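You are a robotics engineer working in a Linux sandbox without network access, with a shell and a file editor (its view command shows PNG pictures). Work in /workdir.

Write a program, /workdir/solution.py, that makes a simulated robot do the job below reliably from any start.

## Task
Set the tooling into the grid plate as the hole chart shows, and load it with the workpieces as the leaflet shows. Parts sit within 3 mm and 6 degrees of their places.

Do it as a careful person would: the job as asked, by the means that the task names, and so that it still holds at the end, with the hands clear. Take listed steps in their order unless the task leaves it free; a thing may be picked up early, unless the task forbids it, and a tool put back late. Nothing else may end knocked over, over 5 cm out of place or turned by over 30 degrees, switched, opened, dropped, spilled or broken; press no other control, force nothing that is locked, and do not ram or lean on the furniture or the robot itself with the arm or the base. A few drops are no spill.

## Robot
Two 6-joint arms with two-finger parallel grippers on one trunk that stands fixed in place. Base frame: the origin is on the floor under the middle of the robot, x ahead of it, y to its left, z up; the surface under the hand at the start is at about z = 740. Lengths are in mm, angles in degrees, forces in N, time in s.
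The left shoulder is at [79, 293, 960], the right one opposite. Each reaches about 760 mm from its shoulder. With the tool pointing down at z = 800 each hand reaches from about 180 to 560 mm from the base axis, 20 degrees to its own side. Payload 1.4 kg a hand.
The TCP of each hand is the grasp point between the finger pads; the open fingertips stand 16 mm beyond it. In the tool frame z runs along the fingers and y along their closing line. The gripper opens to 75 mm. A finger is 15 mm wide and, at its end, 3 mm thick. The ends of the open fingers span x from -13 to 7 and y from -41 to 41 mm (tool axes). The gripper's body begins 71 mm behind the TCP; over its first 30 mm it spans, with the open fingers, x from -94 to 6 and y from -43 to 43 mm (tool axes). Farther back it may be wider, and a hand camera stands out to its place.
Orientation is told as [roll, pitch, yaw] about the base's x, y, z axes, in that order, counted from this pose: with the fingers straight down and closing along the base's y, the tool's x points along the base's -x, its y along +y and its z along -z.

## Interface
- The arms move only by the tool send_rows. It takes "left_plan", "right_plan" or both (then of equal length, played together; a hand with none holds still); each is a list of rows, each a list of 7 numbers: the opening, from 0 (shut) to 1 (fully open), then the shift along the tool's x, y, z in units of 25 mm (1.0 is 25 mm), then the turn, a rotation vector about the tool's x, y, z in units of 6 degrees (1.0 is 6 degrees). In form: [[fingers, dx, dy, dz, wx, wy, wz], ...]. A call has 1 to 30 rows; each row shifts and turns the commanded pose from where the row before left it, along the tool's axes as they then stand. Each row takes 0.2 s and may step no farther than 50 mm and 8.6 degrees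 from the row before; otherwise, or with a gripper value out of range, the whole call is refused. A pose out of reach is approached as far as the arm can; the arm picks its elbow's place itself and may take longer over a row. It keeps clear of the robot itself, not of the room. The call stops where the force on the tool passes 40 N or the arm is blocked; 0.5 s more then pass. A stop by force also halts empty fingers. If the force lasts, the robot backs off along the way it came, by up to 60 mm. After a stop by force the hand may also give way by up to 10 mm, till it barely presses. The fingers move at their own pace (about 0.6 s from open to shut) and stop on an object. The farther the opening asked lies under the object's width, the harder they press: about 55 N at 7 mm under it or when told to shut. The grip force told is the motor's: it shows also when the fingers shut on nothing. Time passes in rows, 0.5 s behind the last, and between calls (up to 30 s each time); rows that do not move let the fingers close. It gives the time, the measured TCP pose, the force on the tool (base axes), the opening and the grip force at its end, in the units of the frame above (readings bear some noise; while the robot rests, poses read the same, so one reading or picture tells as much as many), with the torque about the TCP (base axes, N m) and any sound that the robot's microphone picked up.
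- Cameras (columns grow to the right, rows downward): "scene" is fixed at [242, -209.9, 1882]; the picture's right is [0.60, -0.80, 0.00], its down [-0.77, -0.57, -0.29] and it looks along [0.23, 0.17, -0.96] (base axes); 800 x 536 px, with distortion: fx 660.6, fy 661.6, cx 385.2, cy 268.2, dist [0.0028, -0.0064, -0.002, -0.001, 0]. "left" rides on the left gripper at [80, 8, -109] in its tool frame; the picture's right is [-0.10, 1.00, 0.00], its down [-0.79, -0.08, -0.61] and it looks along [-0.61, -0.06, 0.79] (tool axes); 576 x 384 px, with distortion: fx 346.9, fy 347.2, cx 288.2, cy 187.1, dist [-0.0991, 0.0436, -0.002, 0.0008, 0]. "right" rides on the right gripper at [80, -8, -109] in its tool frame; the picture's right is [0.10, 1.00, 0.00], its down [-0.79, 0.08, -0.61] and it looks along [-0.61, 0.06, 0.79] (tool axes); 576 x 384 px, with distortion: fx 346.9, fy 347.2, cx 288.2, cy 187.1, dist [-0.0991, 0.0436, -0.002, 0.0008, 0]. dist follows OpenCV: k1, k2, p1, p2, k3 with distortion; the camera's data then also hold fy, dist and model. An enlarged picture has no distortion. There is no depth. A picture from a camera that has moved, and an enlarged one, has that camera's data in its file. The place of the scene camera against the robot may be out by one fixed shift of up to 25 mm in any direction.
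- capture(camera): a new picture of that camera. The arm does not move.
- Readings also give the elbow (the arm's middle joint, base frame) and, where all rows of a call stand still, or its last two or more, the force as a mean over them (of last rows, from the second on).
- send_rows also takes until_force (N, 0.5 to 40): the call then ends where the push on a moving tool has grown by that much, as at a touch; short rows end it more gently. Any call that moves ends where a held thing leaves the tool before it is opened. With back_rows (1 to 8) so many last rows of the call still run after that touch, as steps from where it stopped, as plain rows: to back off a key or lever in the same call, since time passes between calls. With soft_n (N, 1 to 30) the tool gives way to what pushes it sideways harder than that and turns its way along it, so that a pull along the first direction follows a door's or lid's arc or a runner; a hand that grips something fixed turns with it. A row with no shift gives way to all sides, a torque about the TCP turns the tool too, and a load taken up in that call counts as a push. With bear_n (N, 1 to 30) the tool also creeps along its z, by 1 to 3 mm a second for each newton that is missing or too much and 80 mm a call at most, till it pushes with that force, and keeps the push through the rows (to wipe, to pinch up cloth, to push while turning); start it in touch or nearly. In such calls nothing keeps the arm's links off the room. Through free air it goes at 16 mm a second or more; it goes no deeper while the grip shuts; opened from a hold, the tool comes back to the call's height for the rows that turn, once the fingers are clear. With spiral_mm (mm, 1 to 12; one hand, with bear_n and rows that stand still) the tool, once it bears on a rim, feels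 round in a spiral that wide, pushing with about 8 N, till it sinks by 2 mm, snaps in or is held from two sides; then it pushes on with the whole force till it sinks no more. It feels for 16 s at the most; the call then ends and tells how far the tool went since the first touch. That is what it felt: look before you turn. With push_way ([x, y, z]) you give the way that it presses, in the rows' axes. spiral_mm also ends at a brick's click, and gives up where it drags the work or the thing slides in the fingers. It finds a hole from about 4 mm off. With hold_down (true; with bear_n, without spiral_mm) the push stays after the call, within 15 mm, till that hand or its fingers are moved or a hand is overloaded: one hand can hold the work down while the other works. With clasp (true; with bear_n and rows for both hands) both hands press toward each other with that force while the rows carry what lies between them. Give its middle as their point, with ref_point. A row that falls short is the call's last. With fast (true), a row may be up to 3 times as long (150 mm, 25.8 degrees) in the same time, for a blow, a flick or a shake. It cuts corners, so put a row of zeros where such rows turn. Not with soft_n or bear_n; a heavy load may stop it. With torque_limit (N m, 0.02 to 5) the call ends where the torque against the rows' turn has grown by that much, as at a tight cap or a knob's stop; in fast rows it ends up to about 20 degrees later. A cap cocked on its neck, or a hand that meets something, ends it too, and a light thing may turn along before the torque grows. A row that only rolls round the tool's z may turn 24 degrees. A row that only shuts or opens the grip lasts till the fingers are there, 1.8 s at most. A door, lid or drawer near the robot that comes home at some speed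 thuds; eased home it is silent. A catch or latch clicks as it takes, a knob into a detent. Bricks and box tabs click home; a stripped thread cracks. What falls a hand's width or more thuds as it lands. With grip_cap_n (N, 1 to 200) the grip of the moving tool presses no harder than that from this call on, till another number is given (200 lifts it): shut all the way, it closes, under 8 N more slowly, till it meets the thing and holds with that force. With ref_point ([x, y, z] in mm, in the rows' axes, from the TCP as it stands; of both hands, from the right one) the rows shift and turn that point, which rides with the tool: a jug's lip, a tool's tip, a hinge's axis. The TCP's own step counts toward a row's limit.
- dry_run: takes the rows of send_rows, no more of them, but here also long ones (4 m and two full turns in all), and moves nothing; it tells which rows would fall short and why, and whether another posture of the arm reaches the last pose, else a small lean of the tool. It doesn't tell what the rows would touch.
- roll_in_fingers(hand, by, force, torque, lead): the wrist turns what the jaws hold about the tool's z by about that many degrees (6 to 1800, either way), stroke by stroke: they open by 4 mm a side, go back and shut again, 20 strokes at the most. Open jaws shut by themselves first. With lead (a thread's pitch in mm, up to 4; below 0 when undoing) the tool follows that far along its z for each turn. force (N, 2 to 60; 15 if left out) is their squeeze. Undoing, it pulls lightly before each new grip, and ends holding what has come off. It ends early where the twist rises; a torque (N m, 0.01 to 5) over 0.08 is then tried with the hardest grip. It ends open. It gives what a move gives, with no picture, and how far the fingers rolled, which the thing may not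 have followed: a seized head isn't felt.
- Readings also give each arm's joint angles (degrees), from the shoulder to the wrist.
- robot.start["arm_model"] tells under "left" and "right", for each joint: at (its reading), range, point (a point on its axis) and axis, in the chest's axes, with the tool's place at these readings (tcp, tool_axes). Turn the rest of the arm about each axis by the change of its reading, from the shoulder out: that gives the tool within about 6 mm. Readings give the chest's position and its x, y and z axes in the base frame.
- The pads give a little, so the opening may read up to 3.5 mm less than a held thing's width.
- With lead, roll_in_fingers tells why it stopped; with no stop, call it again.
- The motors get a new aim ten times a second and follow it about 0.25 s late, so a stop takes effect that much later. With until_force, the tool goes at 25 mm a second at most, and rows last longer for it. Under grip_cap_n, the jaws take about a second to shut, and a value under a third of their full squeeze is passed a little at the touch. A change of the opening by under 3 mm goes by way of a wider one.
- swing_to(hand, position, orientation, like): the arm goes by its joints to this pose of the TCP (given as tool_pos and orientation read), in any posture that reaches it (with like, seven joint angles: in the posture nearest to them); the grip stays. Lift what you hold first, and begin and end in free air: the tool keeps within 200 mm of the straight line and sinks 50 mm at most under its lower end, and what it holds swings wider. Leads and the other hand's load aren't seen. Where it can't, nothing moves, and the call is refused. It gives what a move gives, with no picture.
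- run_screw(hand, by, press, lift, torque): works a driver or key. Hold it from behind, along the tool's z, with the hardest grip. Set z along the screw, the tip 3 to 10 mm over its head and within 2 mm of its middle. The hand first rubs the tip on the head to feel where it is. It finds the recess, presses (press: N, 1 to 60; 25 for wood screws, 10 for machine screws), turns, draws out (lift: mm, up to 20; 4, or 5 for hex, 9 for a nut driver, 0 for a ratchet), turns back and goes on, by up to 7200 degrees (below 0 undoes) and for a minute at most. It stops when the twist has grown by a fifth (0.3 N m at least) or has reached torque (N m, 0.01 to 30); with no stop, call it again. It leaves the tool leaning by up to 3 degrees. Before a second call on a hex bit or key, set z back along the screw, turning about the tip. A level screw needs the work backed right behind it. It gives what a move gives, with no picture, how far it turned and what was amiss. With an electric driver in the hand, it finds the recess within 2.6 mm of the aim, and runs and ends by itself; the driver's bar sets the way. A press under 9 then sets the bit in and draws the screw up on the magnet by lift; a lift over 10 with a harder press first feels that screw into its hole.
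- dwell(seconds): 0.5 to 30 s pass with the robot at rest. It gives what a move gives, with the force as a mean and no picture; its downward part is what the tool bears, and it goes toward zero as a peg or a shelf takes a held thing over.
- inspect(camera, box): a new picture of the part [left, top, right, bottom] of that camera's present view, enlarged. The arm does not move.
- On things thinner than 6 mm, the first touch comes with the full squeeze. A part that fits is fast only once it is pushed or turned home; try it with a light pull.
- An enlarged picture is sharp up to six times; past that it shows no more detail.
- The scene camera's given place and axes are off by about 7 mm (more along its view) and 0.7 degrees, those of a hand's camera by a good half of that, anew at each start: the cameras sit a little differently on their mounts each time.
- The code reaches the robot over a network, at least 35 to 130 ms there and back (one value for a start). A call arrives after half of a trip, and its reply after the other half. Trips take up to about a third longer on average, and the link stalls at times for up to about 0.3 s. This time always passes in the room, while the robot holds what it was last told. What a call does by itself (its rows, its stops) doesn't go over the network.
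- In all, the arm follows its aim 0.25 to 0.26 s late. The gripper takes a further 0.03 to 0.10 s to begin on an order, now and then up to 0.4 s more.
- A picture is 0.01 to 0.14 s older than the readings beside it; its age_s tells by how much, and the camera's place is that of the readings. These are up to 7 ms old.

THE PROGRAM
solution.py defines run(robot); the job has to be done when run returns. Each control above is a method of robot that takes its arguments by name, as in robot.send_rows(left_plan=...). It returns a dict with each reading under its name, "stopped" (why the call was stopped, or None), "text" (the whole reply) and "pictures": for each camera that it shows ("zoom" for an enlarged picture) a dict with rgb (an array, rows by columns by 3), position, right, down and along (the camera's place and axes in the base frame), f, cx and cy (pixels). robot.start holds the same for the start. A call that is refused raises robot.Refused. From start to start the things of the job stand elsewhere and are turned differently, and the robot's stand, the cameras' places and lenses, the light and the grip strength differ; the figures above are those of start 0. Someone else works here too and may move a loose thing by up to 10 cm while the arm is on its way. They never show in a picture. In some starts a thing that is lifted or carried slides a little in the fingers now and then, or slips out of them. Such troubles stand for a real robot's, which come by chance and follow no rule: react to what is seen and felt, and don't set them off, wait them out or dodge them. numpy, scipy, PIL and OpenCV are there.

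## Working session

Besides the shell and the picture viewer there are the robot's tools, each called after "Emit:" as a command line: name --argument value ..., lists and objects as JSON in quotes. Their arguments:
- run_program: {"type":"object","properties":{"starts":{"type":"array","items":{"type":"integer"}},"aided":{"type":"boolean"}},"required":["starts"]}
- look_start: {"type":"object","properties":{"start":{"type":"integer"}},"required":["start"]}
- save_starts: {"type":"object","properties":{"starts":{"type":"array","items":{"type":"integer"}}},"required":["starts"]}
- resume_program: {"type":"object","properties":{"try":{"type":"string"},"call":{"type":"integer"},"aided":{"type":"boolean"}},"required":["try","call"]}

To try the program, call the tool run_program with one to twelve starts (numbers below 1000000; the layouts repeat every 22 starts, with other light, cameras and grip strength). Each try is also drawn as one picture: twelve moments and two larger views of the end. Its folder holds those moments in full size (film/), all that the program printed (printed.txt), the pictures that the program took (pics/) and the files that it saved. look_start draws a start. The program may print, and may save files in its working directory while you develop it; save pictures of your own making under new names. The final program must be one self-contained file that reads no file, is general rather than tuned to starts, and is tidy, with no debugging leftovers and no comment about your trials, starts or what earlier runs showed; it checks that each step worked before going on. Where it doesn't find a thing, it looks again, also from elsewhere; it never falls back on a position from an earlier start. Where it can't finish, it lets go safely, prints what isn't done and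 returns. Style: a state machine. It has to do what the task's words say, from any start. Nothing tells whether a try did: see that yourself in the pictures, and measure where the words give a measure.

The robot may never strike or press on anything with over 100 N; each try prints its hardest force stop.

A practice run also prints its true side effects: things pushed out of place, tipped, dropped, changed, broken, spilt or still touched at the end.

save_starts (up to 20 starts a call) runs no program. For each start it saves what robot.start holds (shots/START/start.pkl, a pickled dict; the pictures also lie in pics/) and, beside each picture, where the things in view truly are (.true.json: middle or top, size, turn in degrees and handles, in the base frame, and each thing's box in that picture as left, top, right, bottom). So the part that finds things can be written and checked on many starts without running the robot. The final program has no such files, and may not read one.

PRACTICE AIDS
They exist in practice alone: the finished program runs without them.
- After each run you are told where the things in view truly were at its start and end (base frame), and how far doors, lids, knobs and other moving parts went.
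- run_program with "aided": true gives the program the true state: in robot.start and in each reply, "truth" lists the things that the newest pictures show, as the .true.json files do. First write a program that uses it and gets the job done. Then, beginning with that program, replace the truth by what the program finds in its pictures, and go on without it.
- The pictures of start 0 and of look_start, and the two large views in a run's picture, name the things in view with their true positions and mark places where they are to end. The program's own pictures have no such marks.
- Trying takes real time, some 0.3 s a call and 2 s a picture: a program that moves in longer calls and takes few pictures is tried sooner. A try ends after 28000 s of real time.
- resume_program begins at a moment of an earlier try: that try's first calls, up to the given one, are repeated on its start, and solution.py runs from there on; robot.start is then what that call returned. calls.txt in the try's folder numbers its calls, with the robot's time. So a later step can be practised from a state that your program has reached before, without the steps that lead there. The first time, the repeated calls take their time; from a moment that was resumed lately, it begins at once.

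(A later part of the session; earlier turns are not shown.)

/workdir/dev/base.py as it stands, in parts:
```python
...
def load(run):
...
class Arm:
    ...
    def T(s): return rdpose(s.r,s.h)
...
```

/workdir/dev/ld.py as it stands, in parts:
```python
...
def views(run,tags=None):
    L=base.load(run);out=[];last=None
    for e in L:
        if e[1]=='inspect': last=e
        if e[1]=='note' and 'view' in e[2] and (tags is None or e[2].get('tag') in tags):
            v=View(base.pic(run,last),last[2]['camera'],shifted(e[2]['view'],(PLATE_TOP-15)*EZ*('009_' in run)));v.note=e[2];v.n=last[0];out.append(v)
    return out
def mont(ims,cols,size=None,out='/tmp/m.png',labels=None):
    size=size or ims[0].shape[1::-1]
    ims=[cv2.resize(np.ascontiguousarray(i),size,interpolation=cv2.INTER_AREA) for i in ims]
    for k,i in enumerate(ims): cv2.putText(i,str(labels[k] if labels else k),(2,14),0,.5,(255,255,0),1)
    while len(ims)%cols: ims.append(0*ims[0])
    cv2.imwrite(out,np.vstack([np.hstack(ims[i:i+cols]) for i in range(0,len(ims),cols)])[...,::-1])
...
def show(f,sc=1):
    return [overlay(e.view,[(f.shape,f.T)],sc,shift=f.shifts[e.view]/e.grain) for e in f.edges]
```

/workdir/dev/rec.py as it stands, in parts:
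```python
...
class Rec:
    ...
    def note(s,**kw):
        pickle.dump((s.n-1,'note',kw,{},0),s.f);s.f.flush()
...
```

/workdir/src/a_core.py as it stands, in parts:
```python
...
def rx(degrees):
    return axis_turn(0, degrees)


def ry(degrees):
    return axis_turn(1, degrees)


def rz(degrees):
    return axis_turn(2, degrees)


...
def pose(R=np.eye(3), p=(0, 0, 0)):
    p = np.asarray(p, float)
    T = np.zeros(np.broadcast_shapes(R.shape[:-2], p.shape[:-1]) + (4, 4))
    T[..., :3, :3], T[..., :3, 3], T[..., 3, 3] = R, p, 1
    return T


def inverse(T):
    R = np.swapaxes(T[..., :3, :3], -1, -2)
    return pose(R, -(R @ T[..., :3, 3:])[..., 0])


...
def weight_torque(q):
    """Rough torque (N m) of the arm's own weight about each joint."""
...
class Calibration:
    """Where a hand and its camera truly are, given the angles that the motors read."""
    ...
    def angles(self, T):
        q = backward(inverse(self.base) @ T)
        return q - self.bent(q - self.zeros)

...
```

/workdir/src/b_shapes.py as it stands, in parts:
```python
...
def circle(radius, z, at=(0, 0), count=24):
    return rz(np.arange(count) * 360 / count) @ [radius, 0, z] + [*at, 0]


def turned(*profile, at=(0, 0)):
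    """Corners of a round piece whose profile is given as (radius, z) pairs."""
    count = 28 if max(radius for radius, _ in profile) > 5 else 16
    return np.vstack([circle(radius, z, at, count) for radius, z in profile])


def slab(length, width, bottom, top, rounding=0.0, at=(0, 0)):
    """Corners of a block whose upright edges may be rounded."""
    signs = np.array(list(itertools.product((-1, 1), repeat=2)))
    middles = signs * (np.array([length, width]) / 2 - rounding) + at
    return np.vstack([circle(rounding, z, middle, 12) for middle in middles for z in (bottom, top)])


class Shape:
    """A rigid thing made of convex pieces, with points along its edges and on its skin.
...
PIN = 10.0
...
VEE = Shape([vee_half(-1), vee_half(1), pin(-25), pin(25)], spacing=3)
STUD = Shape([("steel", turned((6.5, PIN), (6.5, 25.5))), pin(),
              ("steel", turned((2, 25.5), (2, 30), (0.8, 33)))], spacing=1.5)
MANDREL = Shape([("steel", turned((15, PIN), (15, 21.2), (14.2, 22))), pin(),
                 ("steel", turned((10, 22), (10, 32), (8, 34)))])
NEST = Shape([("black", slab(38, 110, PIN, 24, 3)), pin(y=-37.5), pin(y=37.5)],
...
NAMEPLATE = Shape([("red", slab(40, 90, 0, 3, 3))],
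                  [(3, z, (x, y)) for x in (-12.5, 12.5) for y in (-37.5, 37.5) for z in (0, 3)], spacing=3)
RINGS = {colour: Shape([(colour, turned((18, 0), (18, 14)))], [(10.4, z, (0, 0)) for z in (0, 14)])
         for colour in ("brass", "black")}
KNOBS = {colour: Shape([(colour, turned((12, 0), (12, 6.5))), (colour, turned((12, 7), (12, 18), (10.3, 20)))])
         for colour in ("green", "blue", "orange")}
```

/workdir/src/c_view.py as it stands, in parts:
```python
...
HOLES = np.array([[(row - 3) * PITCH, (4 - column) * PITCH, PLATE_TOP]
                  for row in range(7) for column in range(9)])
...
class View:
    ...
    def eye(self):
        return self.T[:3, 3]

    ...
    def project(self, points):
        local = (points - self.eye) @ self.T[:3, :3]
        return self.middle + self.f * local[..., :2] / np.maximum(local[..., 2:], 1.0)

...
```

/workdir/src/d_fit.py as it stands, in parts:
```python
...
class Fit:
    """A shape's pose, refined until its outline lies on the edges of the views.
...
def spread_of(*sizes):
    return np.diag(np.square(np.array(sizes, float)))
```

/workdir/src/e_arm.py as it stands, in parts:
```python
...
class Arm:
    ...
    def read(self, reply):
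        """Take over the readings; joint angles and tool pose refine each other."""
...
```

View /tmp/m.png

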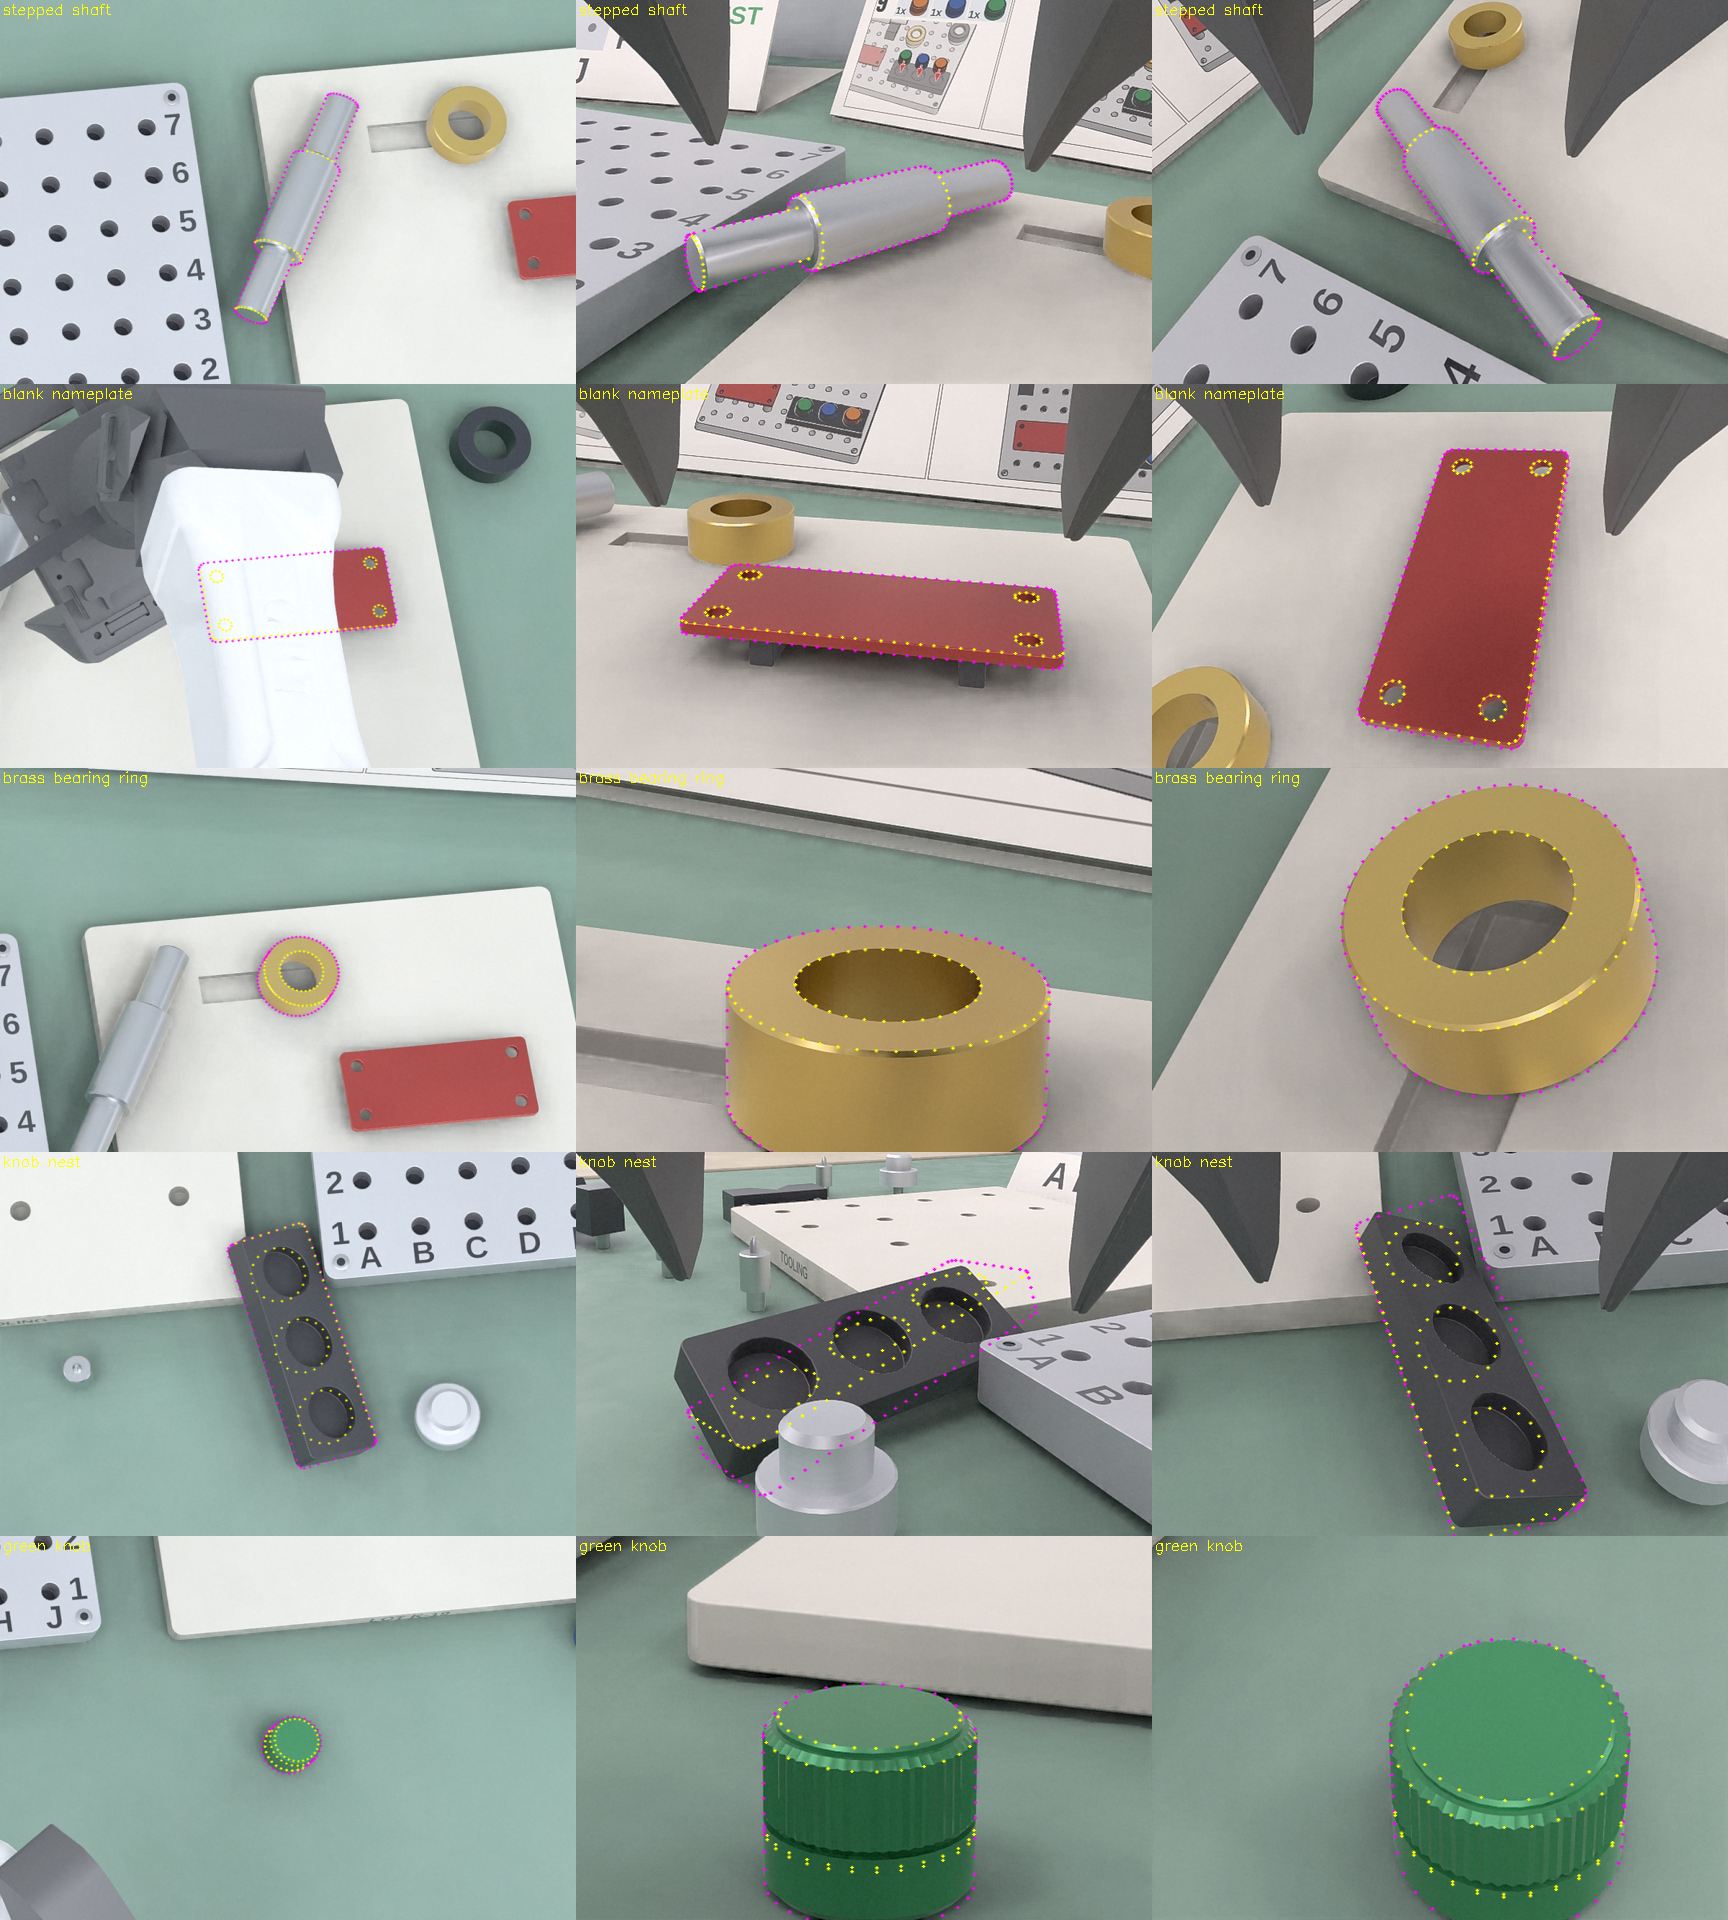

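```bash
cd /workdir && cat > dev/m2.py <<'E'
import sys;sys.path.insert(0,'/workdir/dev')
from ld import *
def P(p,x=0,y=0): return "steel",turned((p.get('pr',2.8),0),(p.get('pR',4),p.get('pz',1.5)),(p.get('pR',4),p['pin']),at=(x,y))
M={
'vee':(dict(pin=10,pr=2.8,pz=1.5,pR=4,L=33,W=10,H=36,vx=14,vz=22),lambda p,c:Shape([("black",np.array([[s*x,y,z] for y in(-p['W'],p['W']) for x,z in((0,p['pin']),(p['L'],p['pin']),(p['L'],p['H']),(p['vx'],p['H']),(0,p['vz']))],float)) for s in(-1,1)]+[P(p,-25),P(p,25)],spacing=3)),
'stud':(dict(pin=10,pr=2.8,pz=1.5,pR=4,R=6.5,z1=25.5,r2=6,z2=26,tr=2,tz=30,tt=.8,H=33),lambda p,c:Shape([("steel",turned((p['R'],p['pin']),(p['R'],p['z1']),(p['r2'],p['z2']))),P(p),("steel",turned((p['tr'],p['z2']),(p['tr'],p['tz']),(p['tt'],p['H'])))],spacing=1.5)),
'mandrel':(dict(pin=10,R=15,z1=21.2,r2=14.2,z2=22,tr=10,tz=32,tt=8,H=34),lambda p,c:Shape([("steel",turned((p['R'],p['pin']),(p['R'],p['z1']),(p['r2'],p['z2']))),P(p),("steel",turned((p['tr'],p['z2']),(p['tr'],p['tz']),(p['tt'],p['H'])))])),
'nest':(dict(pin=10,W=38,L=110,r=3,pr_=12.5,py=35),lambda p,c:Shape([("black",slab(p['W'],p['L'],p['pin'],24,p['r'])),P(p,0,-37.5),P(p,0,37.5)],[(p['pr_'],24,(0,y)) for y in(-p['py'],0,p['py'])],spacing=4)),
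'shaft':(dict(R=12,l=25,r=8,L=60),lambda p,c:Shape([("steel",turned((p['R'],-p['l']),(p['R'],p['l']))),("steel",turned((p['r'],-p['L']),(p['r'],p['L'])))],spacing=3)),
'blank':(dict(W=40,L=90,H=3,r=3,h=2.8),lambda p,c:Shape([("red",slab(p['W'],p['L'],0,p['H'],p['r']))],[(p['h'],z,(x,y)) for x in(-12.5,12.5) for y in(-37.5,37.5) for z in(0,p['H'])],spacing=3)),
'bearing':(dict(R=18,H=14,r=10.4),lambda p,c:Shape([(c,turned((p['R'],0),(p['R'],p['H'])))],[(p['r'],z,(0,0)) for z in(0,p['H'])])),
'n knob':(dict(r0=11.8,z0=7.8,R=12,z1=9,z2=18,r2=10.3,H=20),lambda p,c:Shape([(c,turned((p['r0'],0),(p['r0'],p['z0']))),(c,turned((p['R'],p['z1']),(p['R'],p['z2']),(p['r2'],p['H'])))])),
}
M['e knob']=M['n knob']
G={}
for run in('0','3','20'):
    for v in views('runs/009_start'+run,('part',)): v.doubt=2;G.setdefault((run,str(v.note['t']['centre'])),[]).append(v)
ims=[]
for key in sys.argv[1].split(','):
    p,mk=M[key];s=mk(p,'x');fits=[]
    for (run,_),g in G.items():
        t=g[0].note['t'];X=g[0].note['X']
        if key not in t['name']: continue
        best=None;tl=t.get('tilt',0)
        for yaw in (np.arange(0,360,20) if key in('vee','nest','shaft','blank') or tl>3 else [0]):
          for d in ([0,0,0],[5,0,0],[-5,0,0],[0,6,0],[0,-6,0]):
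            f=Fit(s,pose(rz(yaw)@(ry(90) if key=='shaft' else ry(tl) if key=='nest' else rx(tl)),X+d),spread_of(10,10,2,2,2,20),g,reaches=(10,6,3,1.5,1))
            if best is None or f.support>best.support: best=f
        print(run,t['name'],best.T[:3,3]-X,'%.2f'%best.support,np.ravel(list(best.shifts.values())))
        if best.support>.4 : fits.append(best)
    # bake shifts into the views
    for f in fits:
        for e in f.edges: e.view.middle=e.view.middle+f.shifts[e.view]/e.grain
    def score(p):
        s=mk(p,'x');F=[Fit(s,f.T,spread_of(1,1,1,1,1,1),[e.view for e in f.edges],reaches=(1.5,1,1)) for f in fits];return np.mean([f.support for f in F]),F
    b,F=score(p)
    for st in(.5,.25,.12):
        for k in p:
            for sg in(1,-1):
                while 1:
                    q=dict(p);q[k]+=sg*st;c,F2=score(q)
                    if c>b+.0005: b,p,F=c,q,F2
                    else: break
    print(key,'%.3f'%b,{k:round(v,2) for k,v in p.items()})
    F.sort(key=lambda f:-f.support);ims+=show(F[0])[-2:]+show(F[1])[-1:]
mont(ims,3,(576,384),out=sys.argv[2])
E
(python dev/m2.py vee,stud,mandrel,nest /tmp/m.png > /tmp/o1 2>&1 & python dev/m2.py "shaft,blank,bearing,e knob" /tmp/m2.png > /tmp/o2 2>&1; wait); cat /tmp/o1 /tmp/o2
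```

```text
0 vee block [ 5.09 -5.05 -0.41] 0.77 [ 0.49  1.29  0.91  1.   -1.14  0.57]
0 vee block [ 2.5  -8.99 -1.44] 0.76 [-0.75  1.26  2.53  1.67 -1.47  1.32]
3 vee block [ 3.51 -4.02 -0.43] 0.72 [-0.1   0.68  0.55  0.88 -0.23  0.35]
3 vee block [ 3.48 -2.54 -1.12] 0.76 [-0.22  0.56 -0.11  0.98 -0.84  0.93]
20 vee block [ 1.48 10.87 -1.05] 0.81 [ 0.16  0.39 -0.22  1.06]
20 vee block [-3.31 -5.08  7.84] 0.20 [ 3.04 -3.12  1.51  2.18 -0.6  -0.56]
vee 0.781 {'pin': 10.62, 'pr': 1.8, 'pz': 1.5, 'pR': 4, 'L': 33, 'W': 10, 'H': 36.38, 'vx': 14, 'vz': 22.25}
0 support stud [ 2.38 -4.37  1.95] 0.76 [ 0.08 -0.18  0.06 -1.05]
0 support stud [ 0.23 -4.17  1.92] 0.74 [ 1.28 -0.41  0.54 -0.49  1.11  0.09]
0 support stud [ 2.45 -6.56  1.37] 0.71 [ 2.01 -0.57 -0.83 -0.04  1.36  0.87]
0 support stud [ 2.88 -4.1   1.84] 0.75 [ 1.22  0.14  0.6  -0.44]
3 support stud [ 3.14 -8.17  2.21] 0.72 [-2.31  0.54  1.04 -0.17  0.28  0.42]
3 support stud [-0.21 -2.28  1.35] 0.75 [-0.52 -1.    0.36 -0.01  1.    0.3 ]
3 support stud [-1.38 -3.38  1.36] 0.71 [-0.23 -1.14 -0.11 -0.1   1.33  0.27]
3 support stud [-0.24 -3.31  1.55] 0.73 [-0.17 -0.89 -0.02 -0.09  0.79  0.4 ]
20 support stud [ 3.29 13.65 -0.79] 0.16 [-1.45  4.98 -1.88  0.7  -0.17  2.91]
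20 support stud [-6.91 12.36  1.36] 0.70 [-0.9  -0.76 -0.48 -0.32  1.42  0.78]
20 support stud [-3.79 10.3   1.2 ] 0.61 [ 3.1  -1.75  1.38  0.02  1.42 -0.16]
20 support stud [-5.98  9.    1.17] 0.52 [0.18 0.27 0.34 1.03]
stud 0.702 {'pin': 10, 'pr': 2.8, 'pz': 1.0, 'pR': 4, 'R': 6.5, 'z1': 25.5, 'r2': 6.12, 'z2': 26, 'tr': 2, 'tz': 30, 'tt': 0.8, 'H': 33}
0 ring mandrel [-1.56 -6.91  1.45] 0.72 [ 1.66 -0.33 -0.62  0.21  1.01  0.08]
0 ring mandrel [-2.03 -8.91  1.46] 0.72 [ 0.81 -0.43 -0.58 -0.38  1.65  0.27]
3 ring mandrel [ 2.15 -7.85  0.95] 0.74 [-2.21 -0.68 -1.3   0.54  1.26  1.35]
3 ring mandrel [-4.35 -2.7   0.46] 0.77 [-0.82 -1.53 -0.57  0.39  1.09  1.23]
20 ring mandrel [-10.28   9.99   1.86] 0.56 [-1.36  2.25  2.26 -0.65 -6.46  3.36]
20 ring mandrel [ 8.1  -5.26 -2.61] 0.17 [-0.13  1.55  0.44  0.17  0.94 -0.35]
mandrel 0.771 {'pin': 10.25, 'R': 15, 'z1': 21.45, 'r2': 14.95, 'z2': 21.5, 'tr': 10, 'tz': 32.13, 'tt': 8.25, 'H': 34}
0 knob nest [ 0.77 -6.01 -0.54] 0.77 [-0.76  0.24  1.2   0.39 -1.21  0.95]
3 knob nest [-0.99 -2.63 -0.76] 0.76 [ 0.77  0.05  1.    0.68 -0.42 -0.17]
20 knob nest [-5.97 12.42  0.64] 0.55 [ 7.54 -3.33 -7.49 -3.16  3.81 -1.2 ]
nest 0.714 {'pin': 10.25, 'W': 37.5, 'L': 110.25, 'r': 2.75, 'pr_': 12.5, 'py': 35.12}
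0 stepped shaft [-6.49 -8.22  0.81] 0.69 [-0.07  1.16 -0.91 -0.3  -0.44  0.35]
3 stepped shaft [-5.79 -4.63 -1.25] 0.71 [ 1.   -0.13 -0.48  1.38 -0.22  0.94]
20 stepped shaft [  6.62 -10.45   0.13] 0.30 [ 0.38 -0.25  2.89  0.98  0.35  0.26]
shaft 0.696 {'R': 12.12, 'l': 25, 'r': 8, 'L': 60}
0 blank nameplate [-5.89 -7.09 -2.44] 0.81 [ 0.72 -0.07  0.29  2.88  0.28  1.84]
3 blank nameplate [-7.48 -5.89 -1.64] 0.69 [-0.02  0.24  1.26  1.83  0.45  0.97]
20 blank nameplate [10.02 -7.41  5.3 ] 0.40 [-2.01 -4.76  6.41  1.04  4.09  0.47]
blank 0.664 {'W': 39.25, 'L': 89.74, 'H': 2.5, 'r': 2.5, 'h': 2.8}
0 brass bearing ring [-3.03 -4.97  0.71] 0.54 [ 2.14 -7.48 -0.02 -1.41 -1.87 -0.31]
0 black bearing ring [-6.6  -7.98 -0.06] 0.76 [-0.49  0.75  0.4   0.71  0.1  -0.05]
3 brass bearing ring [-4.96 -8.98 -0.5 ] 0.79 [-2.34  2.54  4.39  0.45  2.32  1.04]
3 black bearing ring [-8.01 -7.61  0.5 ] 0.66 [-1.09  2.5   1.65 -0.54 -0.53 -0.18]
20 black bearing ring [ 7.52 13.14  0.16] 0.76 [ 0.14  1.14  0.88 -0.36 -0.74 -0.14]
20 brass bearing ring [16.4  14.22 -0.21] 0.36 [  8.04   2.48   1.56   2.13 -13.11  -1.81]
bearing 0.709 {'R': 18, 'H': 13.75, 'r': 10.4}
0 blue knob [-4.36 -4.55 -0.27] 0.69 [ 0.62  0.39 -0.46  0.67 -0.05  1.33]
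0 orange knob [-0.82 -5.85  1.26] 0.77 [-0.3   0.15  0.74 -0.43  0.31 -0.06]
3 blue knob [-9.37 -3.78  1.48] 0.70 [-0.75  0.31  0.88 -0.2   0.46 -0.54]
3 orange knob [-4.24 -2.89  1.54] 0.77 [-0.19  0.2   0.35 -0.93  0.48 -0.43]
20 blue knob [10.85 17.72 -3.22] 0.60 [ 1.85 -0.5   0.51 -5.36 -1.24  3.48]
20 orange knob [7.7  4.64 1.2 ] 0.26 [ 4.86  3.    2.49  4.59 -7.91 -0.66]
e knob 0.724 {'r0': 11.8, 'z0': 8.05, 'R': 12, 'z1': 8.75, 'z2': 17.5, 'r2': 10.3, 'H': 20}
```

View /tmp/m.png

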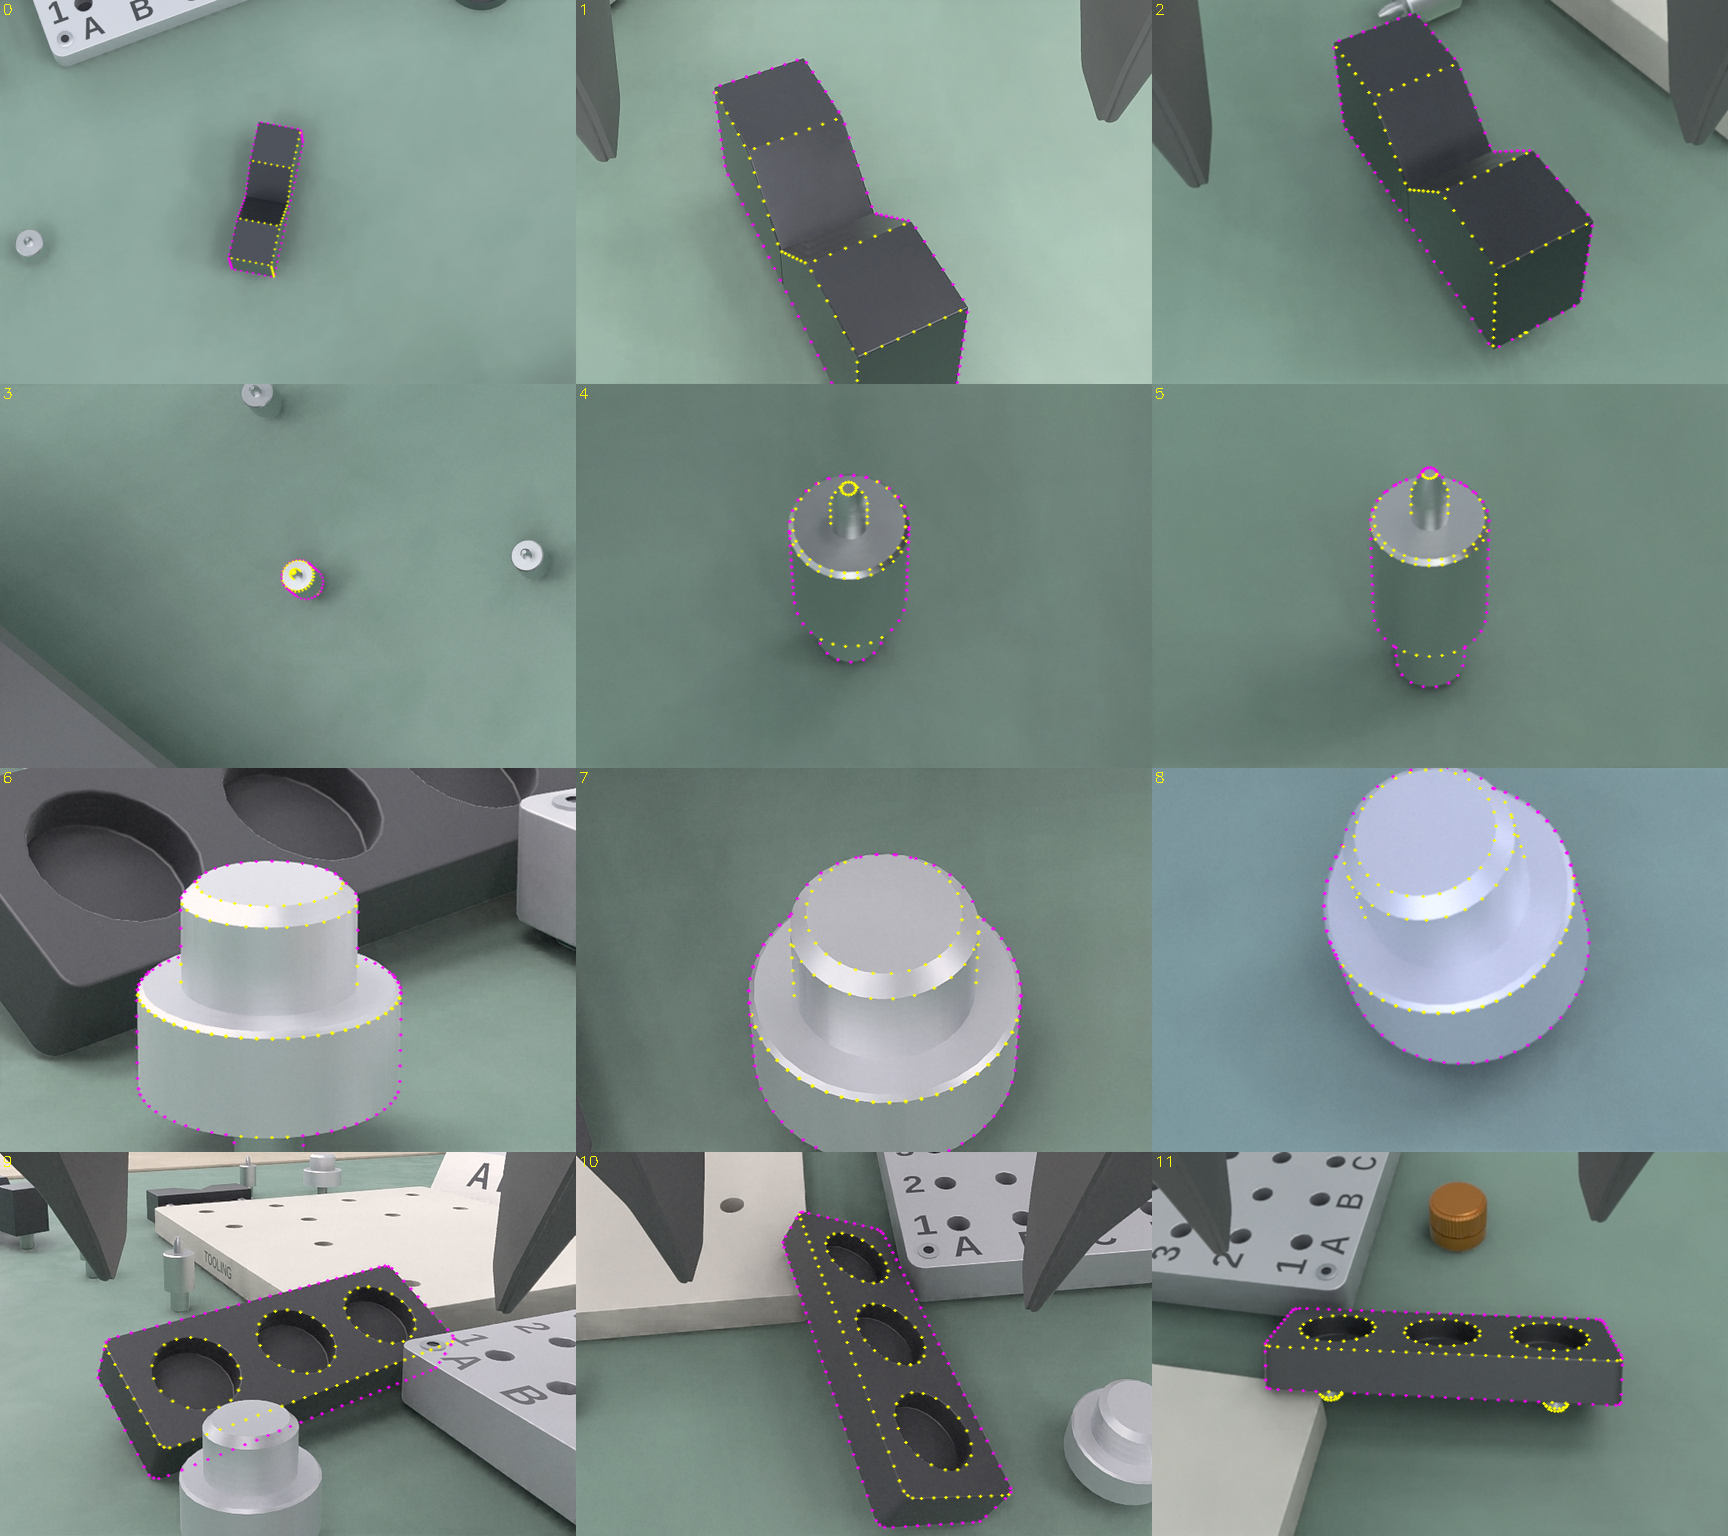

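```bash
cd /workdir && python - <<'E'
s=open('/workdir/src/b_shapes.py').read()
s=s.replace("(6.5, PIN), (6.5, 25.5)","(6.5, PIN), (6.5, 25.5), (6, 26)").replace("(2, 25.5), (2, 30)","(2, 26), (2, 30)")
s=s.replace("(15, 21.2), (14.2, 22)","(15, 21.4), (14.4, 22)").replace("(10, 32), (8, 34)","(10, 32.1), (8.2, 34)").replace("[(3, z, (x, y))","[(2.8, z, (x, y))")
s=s.replace("turned((12, 0), (12, 6.5))), (colour, turned((12, 7), (12, 18), (10.3, 20)))","turned((11.8, 0), (11.8, 8))), (colour, turned((12, 8.8), (12, 17.6), (10.3, 20)))")
open('/workdir/src/b_shapes.py','w').write(s)
E
cat runs/009_start20/printed.txt | cut -c1-220 | head -40; cat > /tmp/v6.py <<'E'
import sys;sys.path.insert(0,'/workdir/dev')
from ld import *
V=[v for v in views('runs/009_start20',('cal',)) if v.camera=='right'][:6]
ims=[]
for v in V:
    im=v.rgb.copy()
    for p in v.project(HOLES): cv2.circle(im,tuple(p.round().astype(int)),1,(255,0,0),-1)
    ims.append(im)
mont(ims,3)
E
python /tmp/v6.py
```

```text
plate [530.41 176.79  15.  ] -0.7198920599877661 [ 0.37 -5.   -6.32  0.18 -0.07  0.  ] [1.33 1.47 0.74 0.05 0.05 0.02]
left [-13.  29. -11. -30.  -1.  -0.] [ 2.19  6.78 -6.39  0.16 -0.11  3.86] 0.0
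left [-47.  40. -30.  -7.  31. 100.] [-4.04  4.13 -0.57  0.25 -0.9  -0.02] 0.8
left [  25.   -4.   21.  -34.  -32. -103.] [ 0.7  -1.37  1.26  0.17 -0.2   0.07] 0.2
left [-41. -30.  41. -43.  17.  73.] [-0.52  0.64 -0.51  0.05  0.19 -0.12] 1.4
left [  -7.   61.  -52.   -7.  -13. -101.] [-0.18  0.93  0.66 -0.15  0.    0.11] 2.1
left [-11. -31.  44. -42.   6. -41.] [ 0.32 -0.95 -0.42 -0.04  0.02 -0.17] 3.2
left [ -8.  34.  -2. -46. -17. 110.] [-0.48  0.77 -0.35  0.1   0.25  0.12] 3.1
left [-11.  13.  37. -86.  -6.  39.] [ 0.64  0.06 -0.36  0.22  0.03  0.1 ] 3.8
left [ -7.  66. -53. -10.  -9.  69.] [-0.42  0.34  0.17  0.04  0.1   0.07] 2.3
left [ -23.   36.   -5.  -44.   16. -104.] [ 0.2   0.14 -0.08 -0.01  0.09 -0.05] 1.4
left [ -6.  16.  31. -78. -20. -70.] [ 0.1   0.01  0.   -0.09  0.02  0.13] 3.1
left [ 19.  36. -20. -10. -36. -54.] [ 0.56  0.62  0.02  0.04 -0.1   0.08] 2.6
left [-32.  25.  17. -61.  31. 104.] [ 0.07  0.37  0.34  0.02 -0.01  0.01] 1.6
left [-55.   8.  10. -15.  28.  46.] [-0.78 -0.34 -0.25 -0.17  0.02 -0.06] 4.1
[ 1.17  1.96 -6.23  0.02 -1.24  0.54  0.06  0.55  0.46 -0.12  0.38  3.2   0.   -0.01  0.    0.13  0.14  0.   -1.06  1.59  2.98 -0.23  0.01 -0.07] [3.03 3.2  1.38 3.65 1.77 4.3  2.63 3.39 2.71 1.95 3.11 2.74 2.01 4.07]
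right [ 43.  47. -49. -20.   3.   2.] [-1.97 19.    2.32  1.8  -5.42  4.77] 0.0
right [ 46.  11.   4. -42.  -3. -16.] [-2.7   3.21  2.1  -0.24  0.04  0.33] 1.3
right [ 18.  56. -61. -11.  23.  91.] [-2.55  3.04  3.29  0.91 -1.5   0.31] 3.6
right [ 23.  22.  -6. -40.  21.  66.] [ -5.27  -1.82 -12.25  -0.89   2.45  -0.04] 31.2
right [ 55.  30. -31. -21.  -8. -78.] [ 0.08 -1.27  1.24 -0.47 -0.02  0.03] 1.9
right [ 40.  52. -25. -59.   6. -47.] [-0.18 -0.68 -0.94 -0.08 -0.08 -0.25] 1.7
right [ 37.  59. -41. -45.  19.  62.] [-1.26 -0.82 -0.5  -0.12  0.23 -0.01] 1.8
right [ 17.  45. -43.  -8.  35.  16.] [ 0.47 -0.95 -0.98  0.07  0.14 -0.17] 3.3
right [ 61.  59. -59.  -5. -29. -27.] [-1.03  0.51  0.16 -0.04 -0.14  0.14] 2.8
right [ 44.  39. -11. -59.  -2.  30.] [ 0.92  0.21  0.87  0.13  0.02 -0.13] 4.4
right [ 62.  16.   2. -46. -18. -82.] [-0.91  0.1   0.55  0.21  0.09  0.14] 3.6
right [ 62.  28. -15. -23. -27. -17.] [-0.49  0.49  0.14  0.   -0.08  0.23] 4.1
right [ 21.  26. -13. -29.  31.  -1.] [ 0.65  0.07 -0.03  0.    0.    0.01] 2.1
right [ 32.  40. -44. -14.   1.  62.] [ 0.37  0.79 -0.3  -0.07  0.03  0.03] 3.3
[-14.67  -0.64  -5.35  -0.48  -0.54   0.81   0.09   0.58  -0.76  -4.1    0.66   4.29   0.    -0.01  -0.02  -0.04   0.13   0.    -3.13   0.89  -0.39   0.46  -0.35  -0.06] [ 4.46  3.   43.01 18.42  3.74  2.82  4.05  6.43  
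no look vee block
no look support stud
310.4
```

View /tmp/m.png

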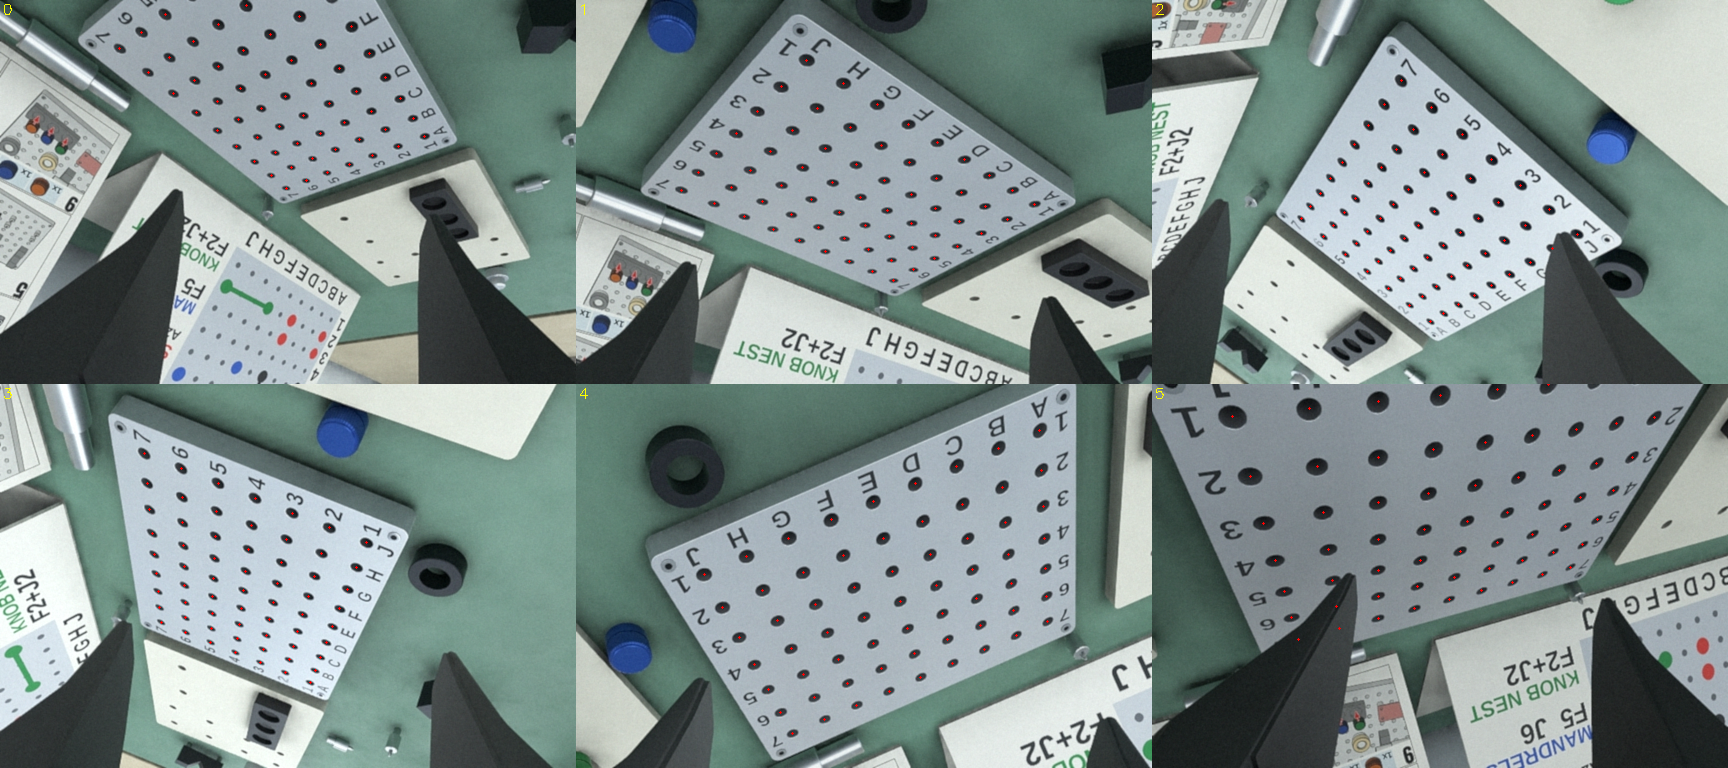

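```bash
cd /workdir && cat > /tmp/v7.py <<'E'
import sys;sys.path.insert(0,'/workdir/dev')
from ld import *
for run in('20','3'):
  L=base.load('runs/009_start'+run);m=[e[2] for e in L if e[1]=='note' and e[2].get('tag')=='models'][0]
  C=Calibration(np.eye(4),np.eye(4));C.__dict__.update(m['m']['right'])
  for i,e in enumerate(L):
    if e[1]=='note' and e[2].get('tag')=='cal' and e[2]['h']=='right':
        a,b=L[i-2][3],L[i-1][3];q=e[2]['q']
        qq=C.angles(e[2]['view']@inverse(C.mount))
        print(q.round(),'dq',qq-q,'tau',weight_torque(q)[1:5],np.array(b['right_tool_pos'])-a['right_tool_pos'],b['right_ft_force'],b['pictures']['zoom']['age_s'])
E
python /tmp/v7.py
```

```text
Traceback (most recent call last):
  File "/tmp/v7.py", line 10, in <module>
    print(q.round(),'dq',qq-q,'tau',weight_torque(q)[1:5],np.array(b['right_tool_pos'])-a['right_tool_pos'],b['right_ft_force'],b['pictures']['zoom']['age_s'])
                                                                   ~^^^^^^^^^^^^^^^^^^
KeyError: 'right_tool_pos'
```

```bash
cd /workdir && cat > /tmp/v7.py <<'E'
import sys;sys.path.insert(0,'/workdir/dev')
from ld import *
for run in('20','3'):
  L=base.load('runs/009_start'+run);m=[e[2] for e in L if e[1]=='note' and e[2].get('tag')=='models'][0]
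  C=Calibration(np.eye(4),np.eye(4));C.__dict__.update(m['m']['right'])
  for i,e in enumerate(L):
    if e[1]=='send_rows': a=e[3]
    if e[1]=='inspect': b=e[3]
    if e[1]=='note' and e[2].get('tag')=='cal' and e[2]['h']=='right':
        q=e[2]['q']
        qq=C.angles(e[2]['view']@inverse(C.mount))
        print(q.round(),'dq',qq-q,'tau',weight_torque(q)[1:5],a['right_ft_force'],a['stopped'])
print(b.keys(),b['text'][:600],b['pictures'])
E
python /tmp/v7.py; grep -n "def call" -A6 src/e_arm.py; grep -n "inspect" src/e_arm.py
```

```text
[ 43.  46. -49. -19.   3.   2.] dq [-0.15 -0.1   0.25 -0.12 -0.08 -0.03] tau [11.81  5.6   0.63 -0.03] [-2.1, -2.7, -0.5] None
[ 46.  11.   3. -41.  -3. -16.] dq [ 0.06 -0.08  0.11 -0.14  0.04  0.04] tau [7.56 5.94 0.75 0.03] [-1.0, -1.0, 1.2] None
[ 18.  54. -60. -11.  22.  90.] dq [-0.04 -1.84  1.83 -2.22  0.07 -0.09] tau [12.37  5.36  0.48 -0.24] [1.0, 0.4, 2.3] None
[ 23.  22.  -5. -40.  21.  66.] dq [ 0.01  0.09  0.63  0.01 -0.13 -0.07] tau [ 9.01  5.8   0.61 -0.22] [-3.1, -0.8, -0.7] None
[ 54.  29. -31. -21.  -8. -78.] dq [ 0.1   0.11 -0.15  0.1   0.08  0.03] tau [9.87 5.63 0.63 0.08] [0.4, 1.4, 1.3] None
[ 40.  51. -25. -58.   5. -47.] dq [-0.06  0.01 -0.09  0.08 -0.08  0.03] tau [12.68  5.97  0.88 -0.05] [0.0, 0.6, 0.8] None
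[ 37.  58. -41. -45.  18.  61.] dq [-0.08 -0.1   0.13  0.06 -0.01  0.04] tau [13.29  5.94  0.75 -0.18] [-1.4, -0.8, 0.4] None
[ 17.  45. -44.  -8.  34.  16.] dq [-0.1  -0.35  0.69 -0.4   0.01 -0.17] tau [11.33  5.25  0.2  -0.37] [-4.1, -0.8, -0.9] None
[ 61.  58. -58.  -5. -28. -27.] dq [ 0.08  0.04 -0.05  0.07 -0.06 -0.  ] tau [12.54  5.19  0.15  0.31] [-0.3, 0.0, 0.6] None
[ 44.  38. -12. -58.  -3.  30.] dq [-0.11  0.05 -0.21  0.14  0.04 -0.08] tau [11.27  5.95  0.87  0.03] [-0.2, 0.6, 1.3] None
[ 62.  15.   2. -46. -18. -81.] dq [ 0.03 -0.08  0.06 -0.06  0.12 -0.01] tau [8.23 5.98 0.79 0.18] [0.5, 0.0, 0.5] None
[ 62.  27. -15. -23. -27. -17.] dq [ 0.1  -0.06  0.09 -0.09 -0.01  0.11] tau [9.41 5.49 0.29 0.29] [-0.2, -0.5, 1.2] None
[ 21.  26. -14. -28.  30.  -1.] dq [-0.02  0.05 -0.07 -0.01  0.02  0.  ] tau [ 9.43  5.62  0.43 -0.32] [0.2, -0.4, 1.5] None
[ 31.  39. -43. -14.   1.  61.] dq [ 0.06  0.21 -0.29  0.14 -0.03 -0.01] tau [10.84  5.44  0.51 -0.01] [1.8, 0.8, 0.9] None
[  9.  45. -37. -20.   2.   4.] dq [ 0.03  0.14 -0.16  0.18  0.09  0.02] tau [11.62  5.52  0.36 -0.02] [3.6, -0.7, 0.6] None
[ 39.  -9.  24. -39. -24. -44.] dq [ 0.   -0.1   0.12 -0.05 -0.04 -0.04] tau [4.51 5.85 0.65 0.25] [0.1, -1.3, -0.8] None
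[ -9. -17.  34. -50.  15.  69.] dq [-0.01  0.01  0.01 -0.05 -0.02 -0.06] tau [ 3.51  6.08  0.89 -0.14] [-1.8, 0.4, 0.2] None
[  28.   33.  -32.  -16.  -15. -112.] dq [ 0.04  0.13 -0.23  0.17 -0.03 -0.03] tau [10.27  5.49  0.41  0.16] [1.0, 1.3, 0.7] None
[  5.  24.  20. -80.  13. -23.] dq [-0.06 -0.05  0.08 -0.02  0.05  0.06] tau [ 8.96  5.38  0.92 -0.12] [-3.8, -0.7, 0.9] None
[ 16.  42. -17. -43.  -7. 112.] dq [ 0.06  0.08 -0.23  0.19 -0.03  0.03] tau [11.42  5.59  0.49  0.07] [-2.4, -0.4, -0.6] None
[-21.  25. -17. -15.  29.  82.] dq [-0.    0.08 -0.11  0.02  0.01 -0.05] tau [ 9.08  5.35  0.18 -0.31] [-0.7, -0.1, -0.2] None
[  1.  69. -62.  -8.  21.  89.] dq [-0.03 -1.33  2.73 -1.32 -0.17 -0.01] tau [13.28  5.21  0.06 -0.24] [0.2, 0.0, 0.0] None
[ 26.  33.   9. -66. -21. -93.] dq [ 0.01  0.04 -0.01 -0.    0.    0.04] tau [9.97 5.3  0.68 0.22] [1.2, 0.0, 0.7] None
[ -5.   2.   5. -25.  19.  -2.] dq [-0.01  0.01  0.05 -0.02 -0.04  0.02] tau [ 5.95  5.67  0.52 -0.2 ] [-3.0, -0.1, -1.4] None
[ 26.  36.   0. -55. -26.   0.] dq [ 0.04  0.03 -0.11  0.13 -0.06  0.07] tau [10.44  5.28  0.5   0.28] [-3.9, -2.2, 0.1] None
[ 22.  -7.  36. -65. -14.  27.] dq [-0.07 -0.01  0.01 -0.04  0.16  0.03] tau [4.87 5.95 0.94 0.13] [-0.8, 0.9, 0.2] None
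[ 49.  26. -13.  -8. -30. -47.] dq [-0.04  0.05 -0.11 -0.03 -0.01 -0.03] tau [ 8.85  5.08 -0.11  0.33] [-0.3, -1.9, -0.6] None
[  5.  61. -51. -14.  19. -71.] dq [-0.01  0.27 -0.59  0.4   0.02  0.  ] tau [12.89  5.29  0.1  -0.21] [-4.3, -0.5, -0.9] None
dict_keys(['stopped', 'text', '2.69 times; it has an f, cx and cy of its own', 'truth', 'pictures']) 2.69 times; it has an f, cx and cy of its own {'zoom': {'position': array([ 132.6,    1.4, 2225.7]), 'right': array([-0.11, -0.99,  0.  ]), 'down': array([-0.96,  0.1 , -0.27]), 'along': array([ 0.27, -0.03, -0.96]), 'f': 1987.4, 'cx': 639.1, 'cy': 360.1, 'age_s': 0.03, 'file': 'runs/009_start3/pics/181_zoom.png'}}
102:    def call(self, control, **arguments):
103-        reply = getattr(self.robot, control)(**arguments)
104-        for arm in self.arms.values():
105-            arm.read(reply)
106-        return reply
107-
108-    def other(self, arm):
133:        return View(self.robot.inspect(camera=camera, box=box)["pictures"]["zoom"], camera, whole.T)
```

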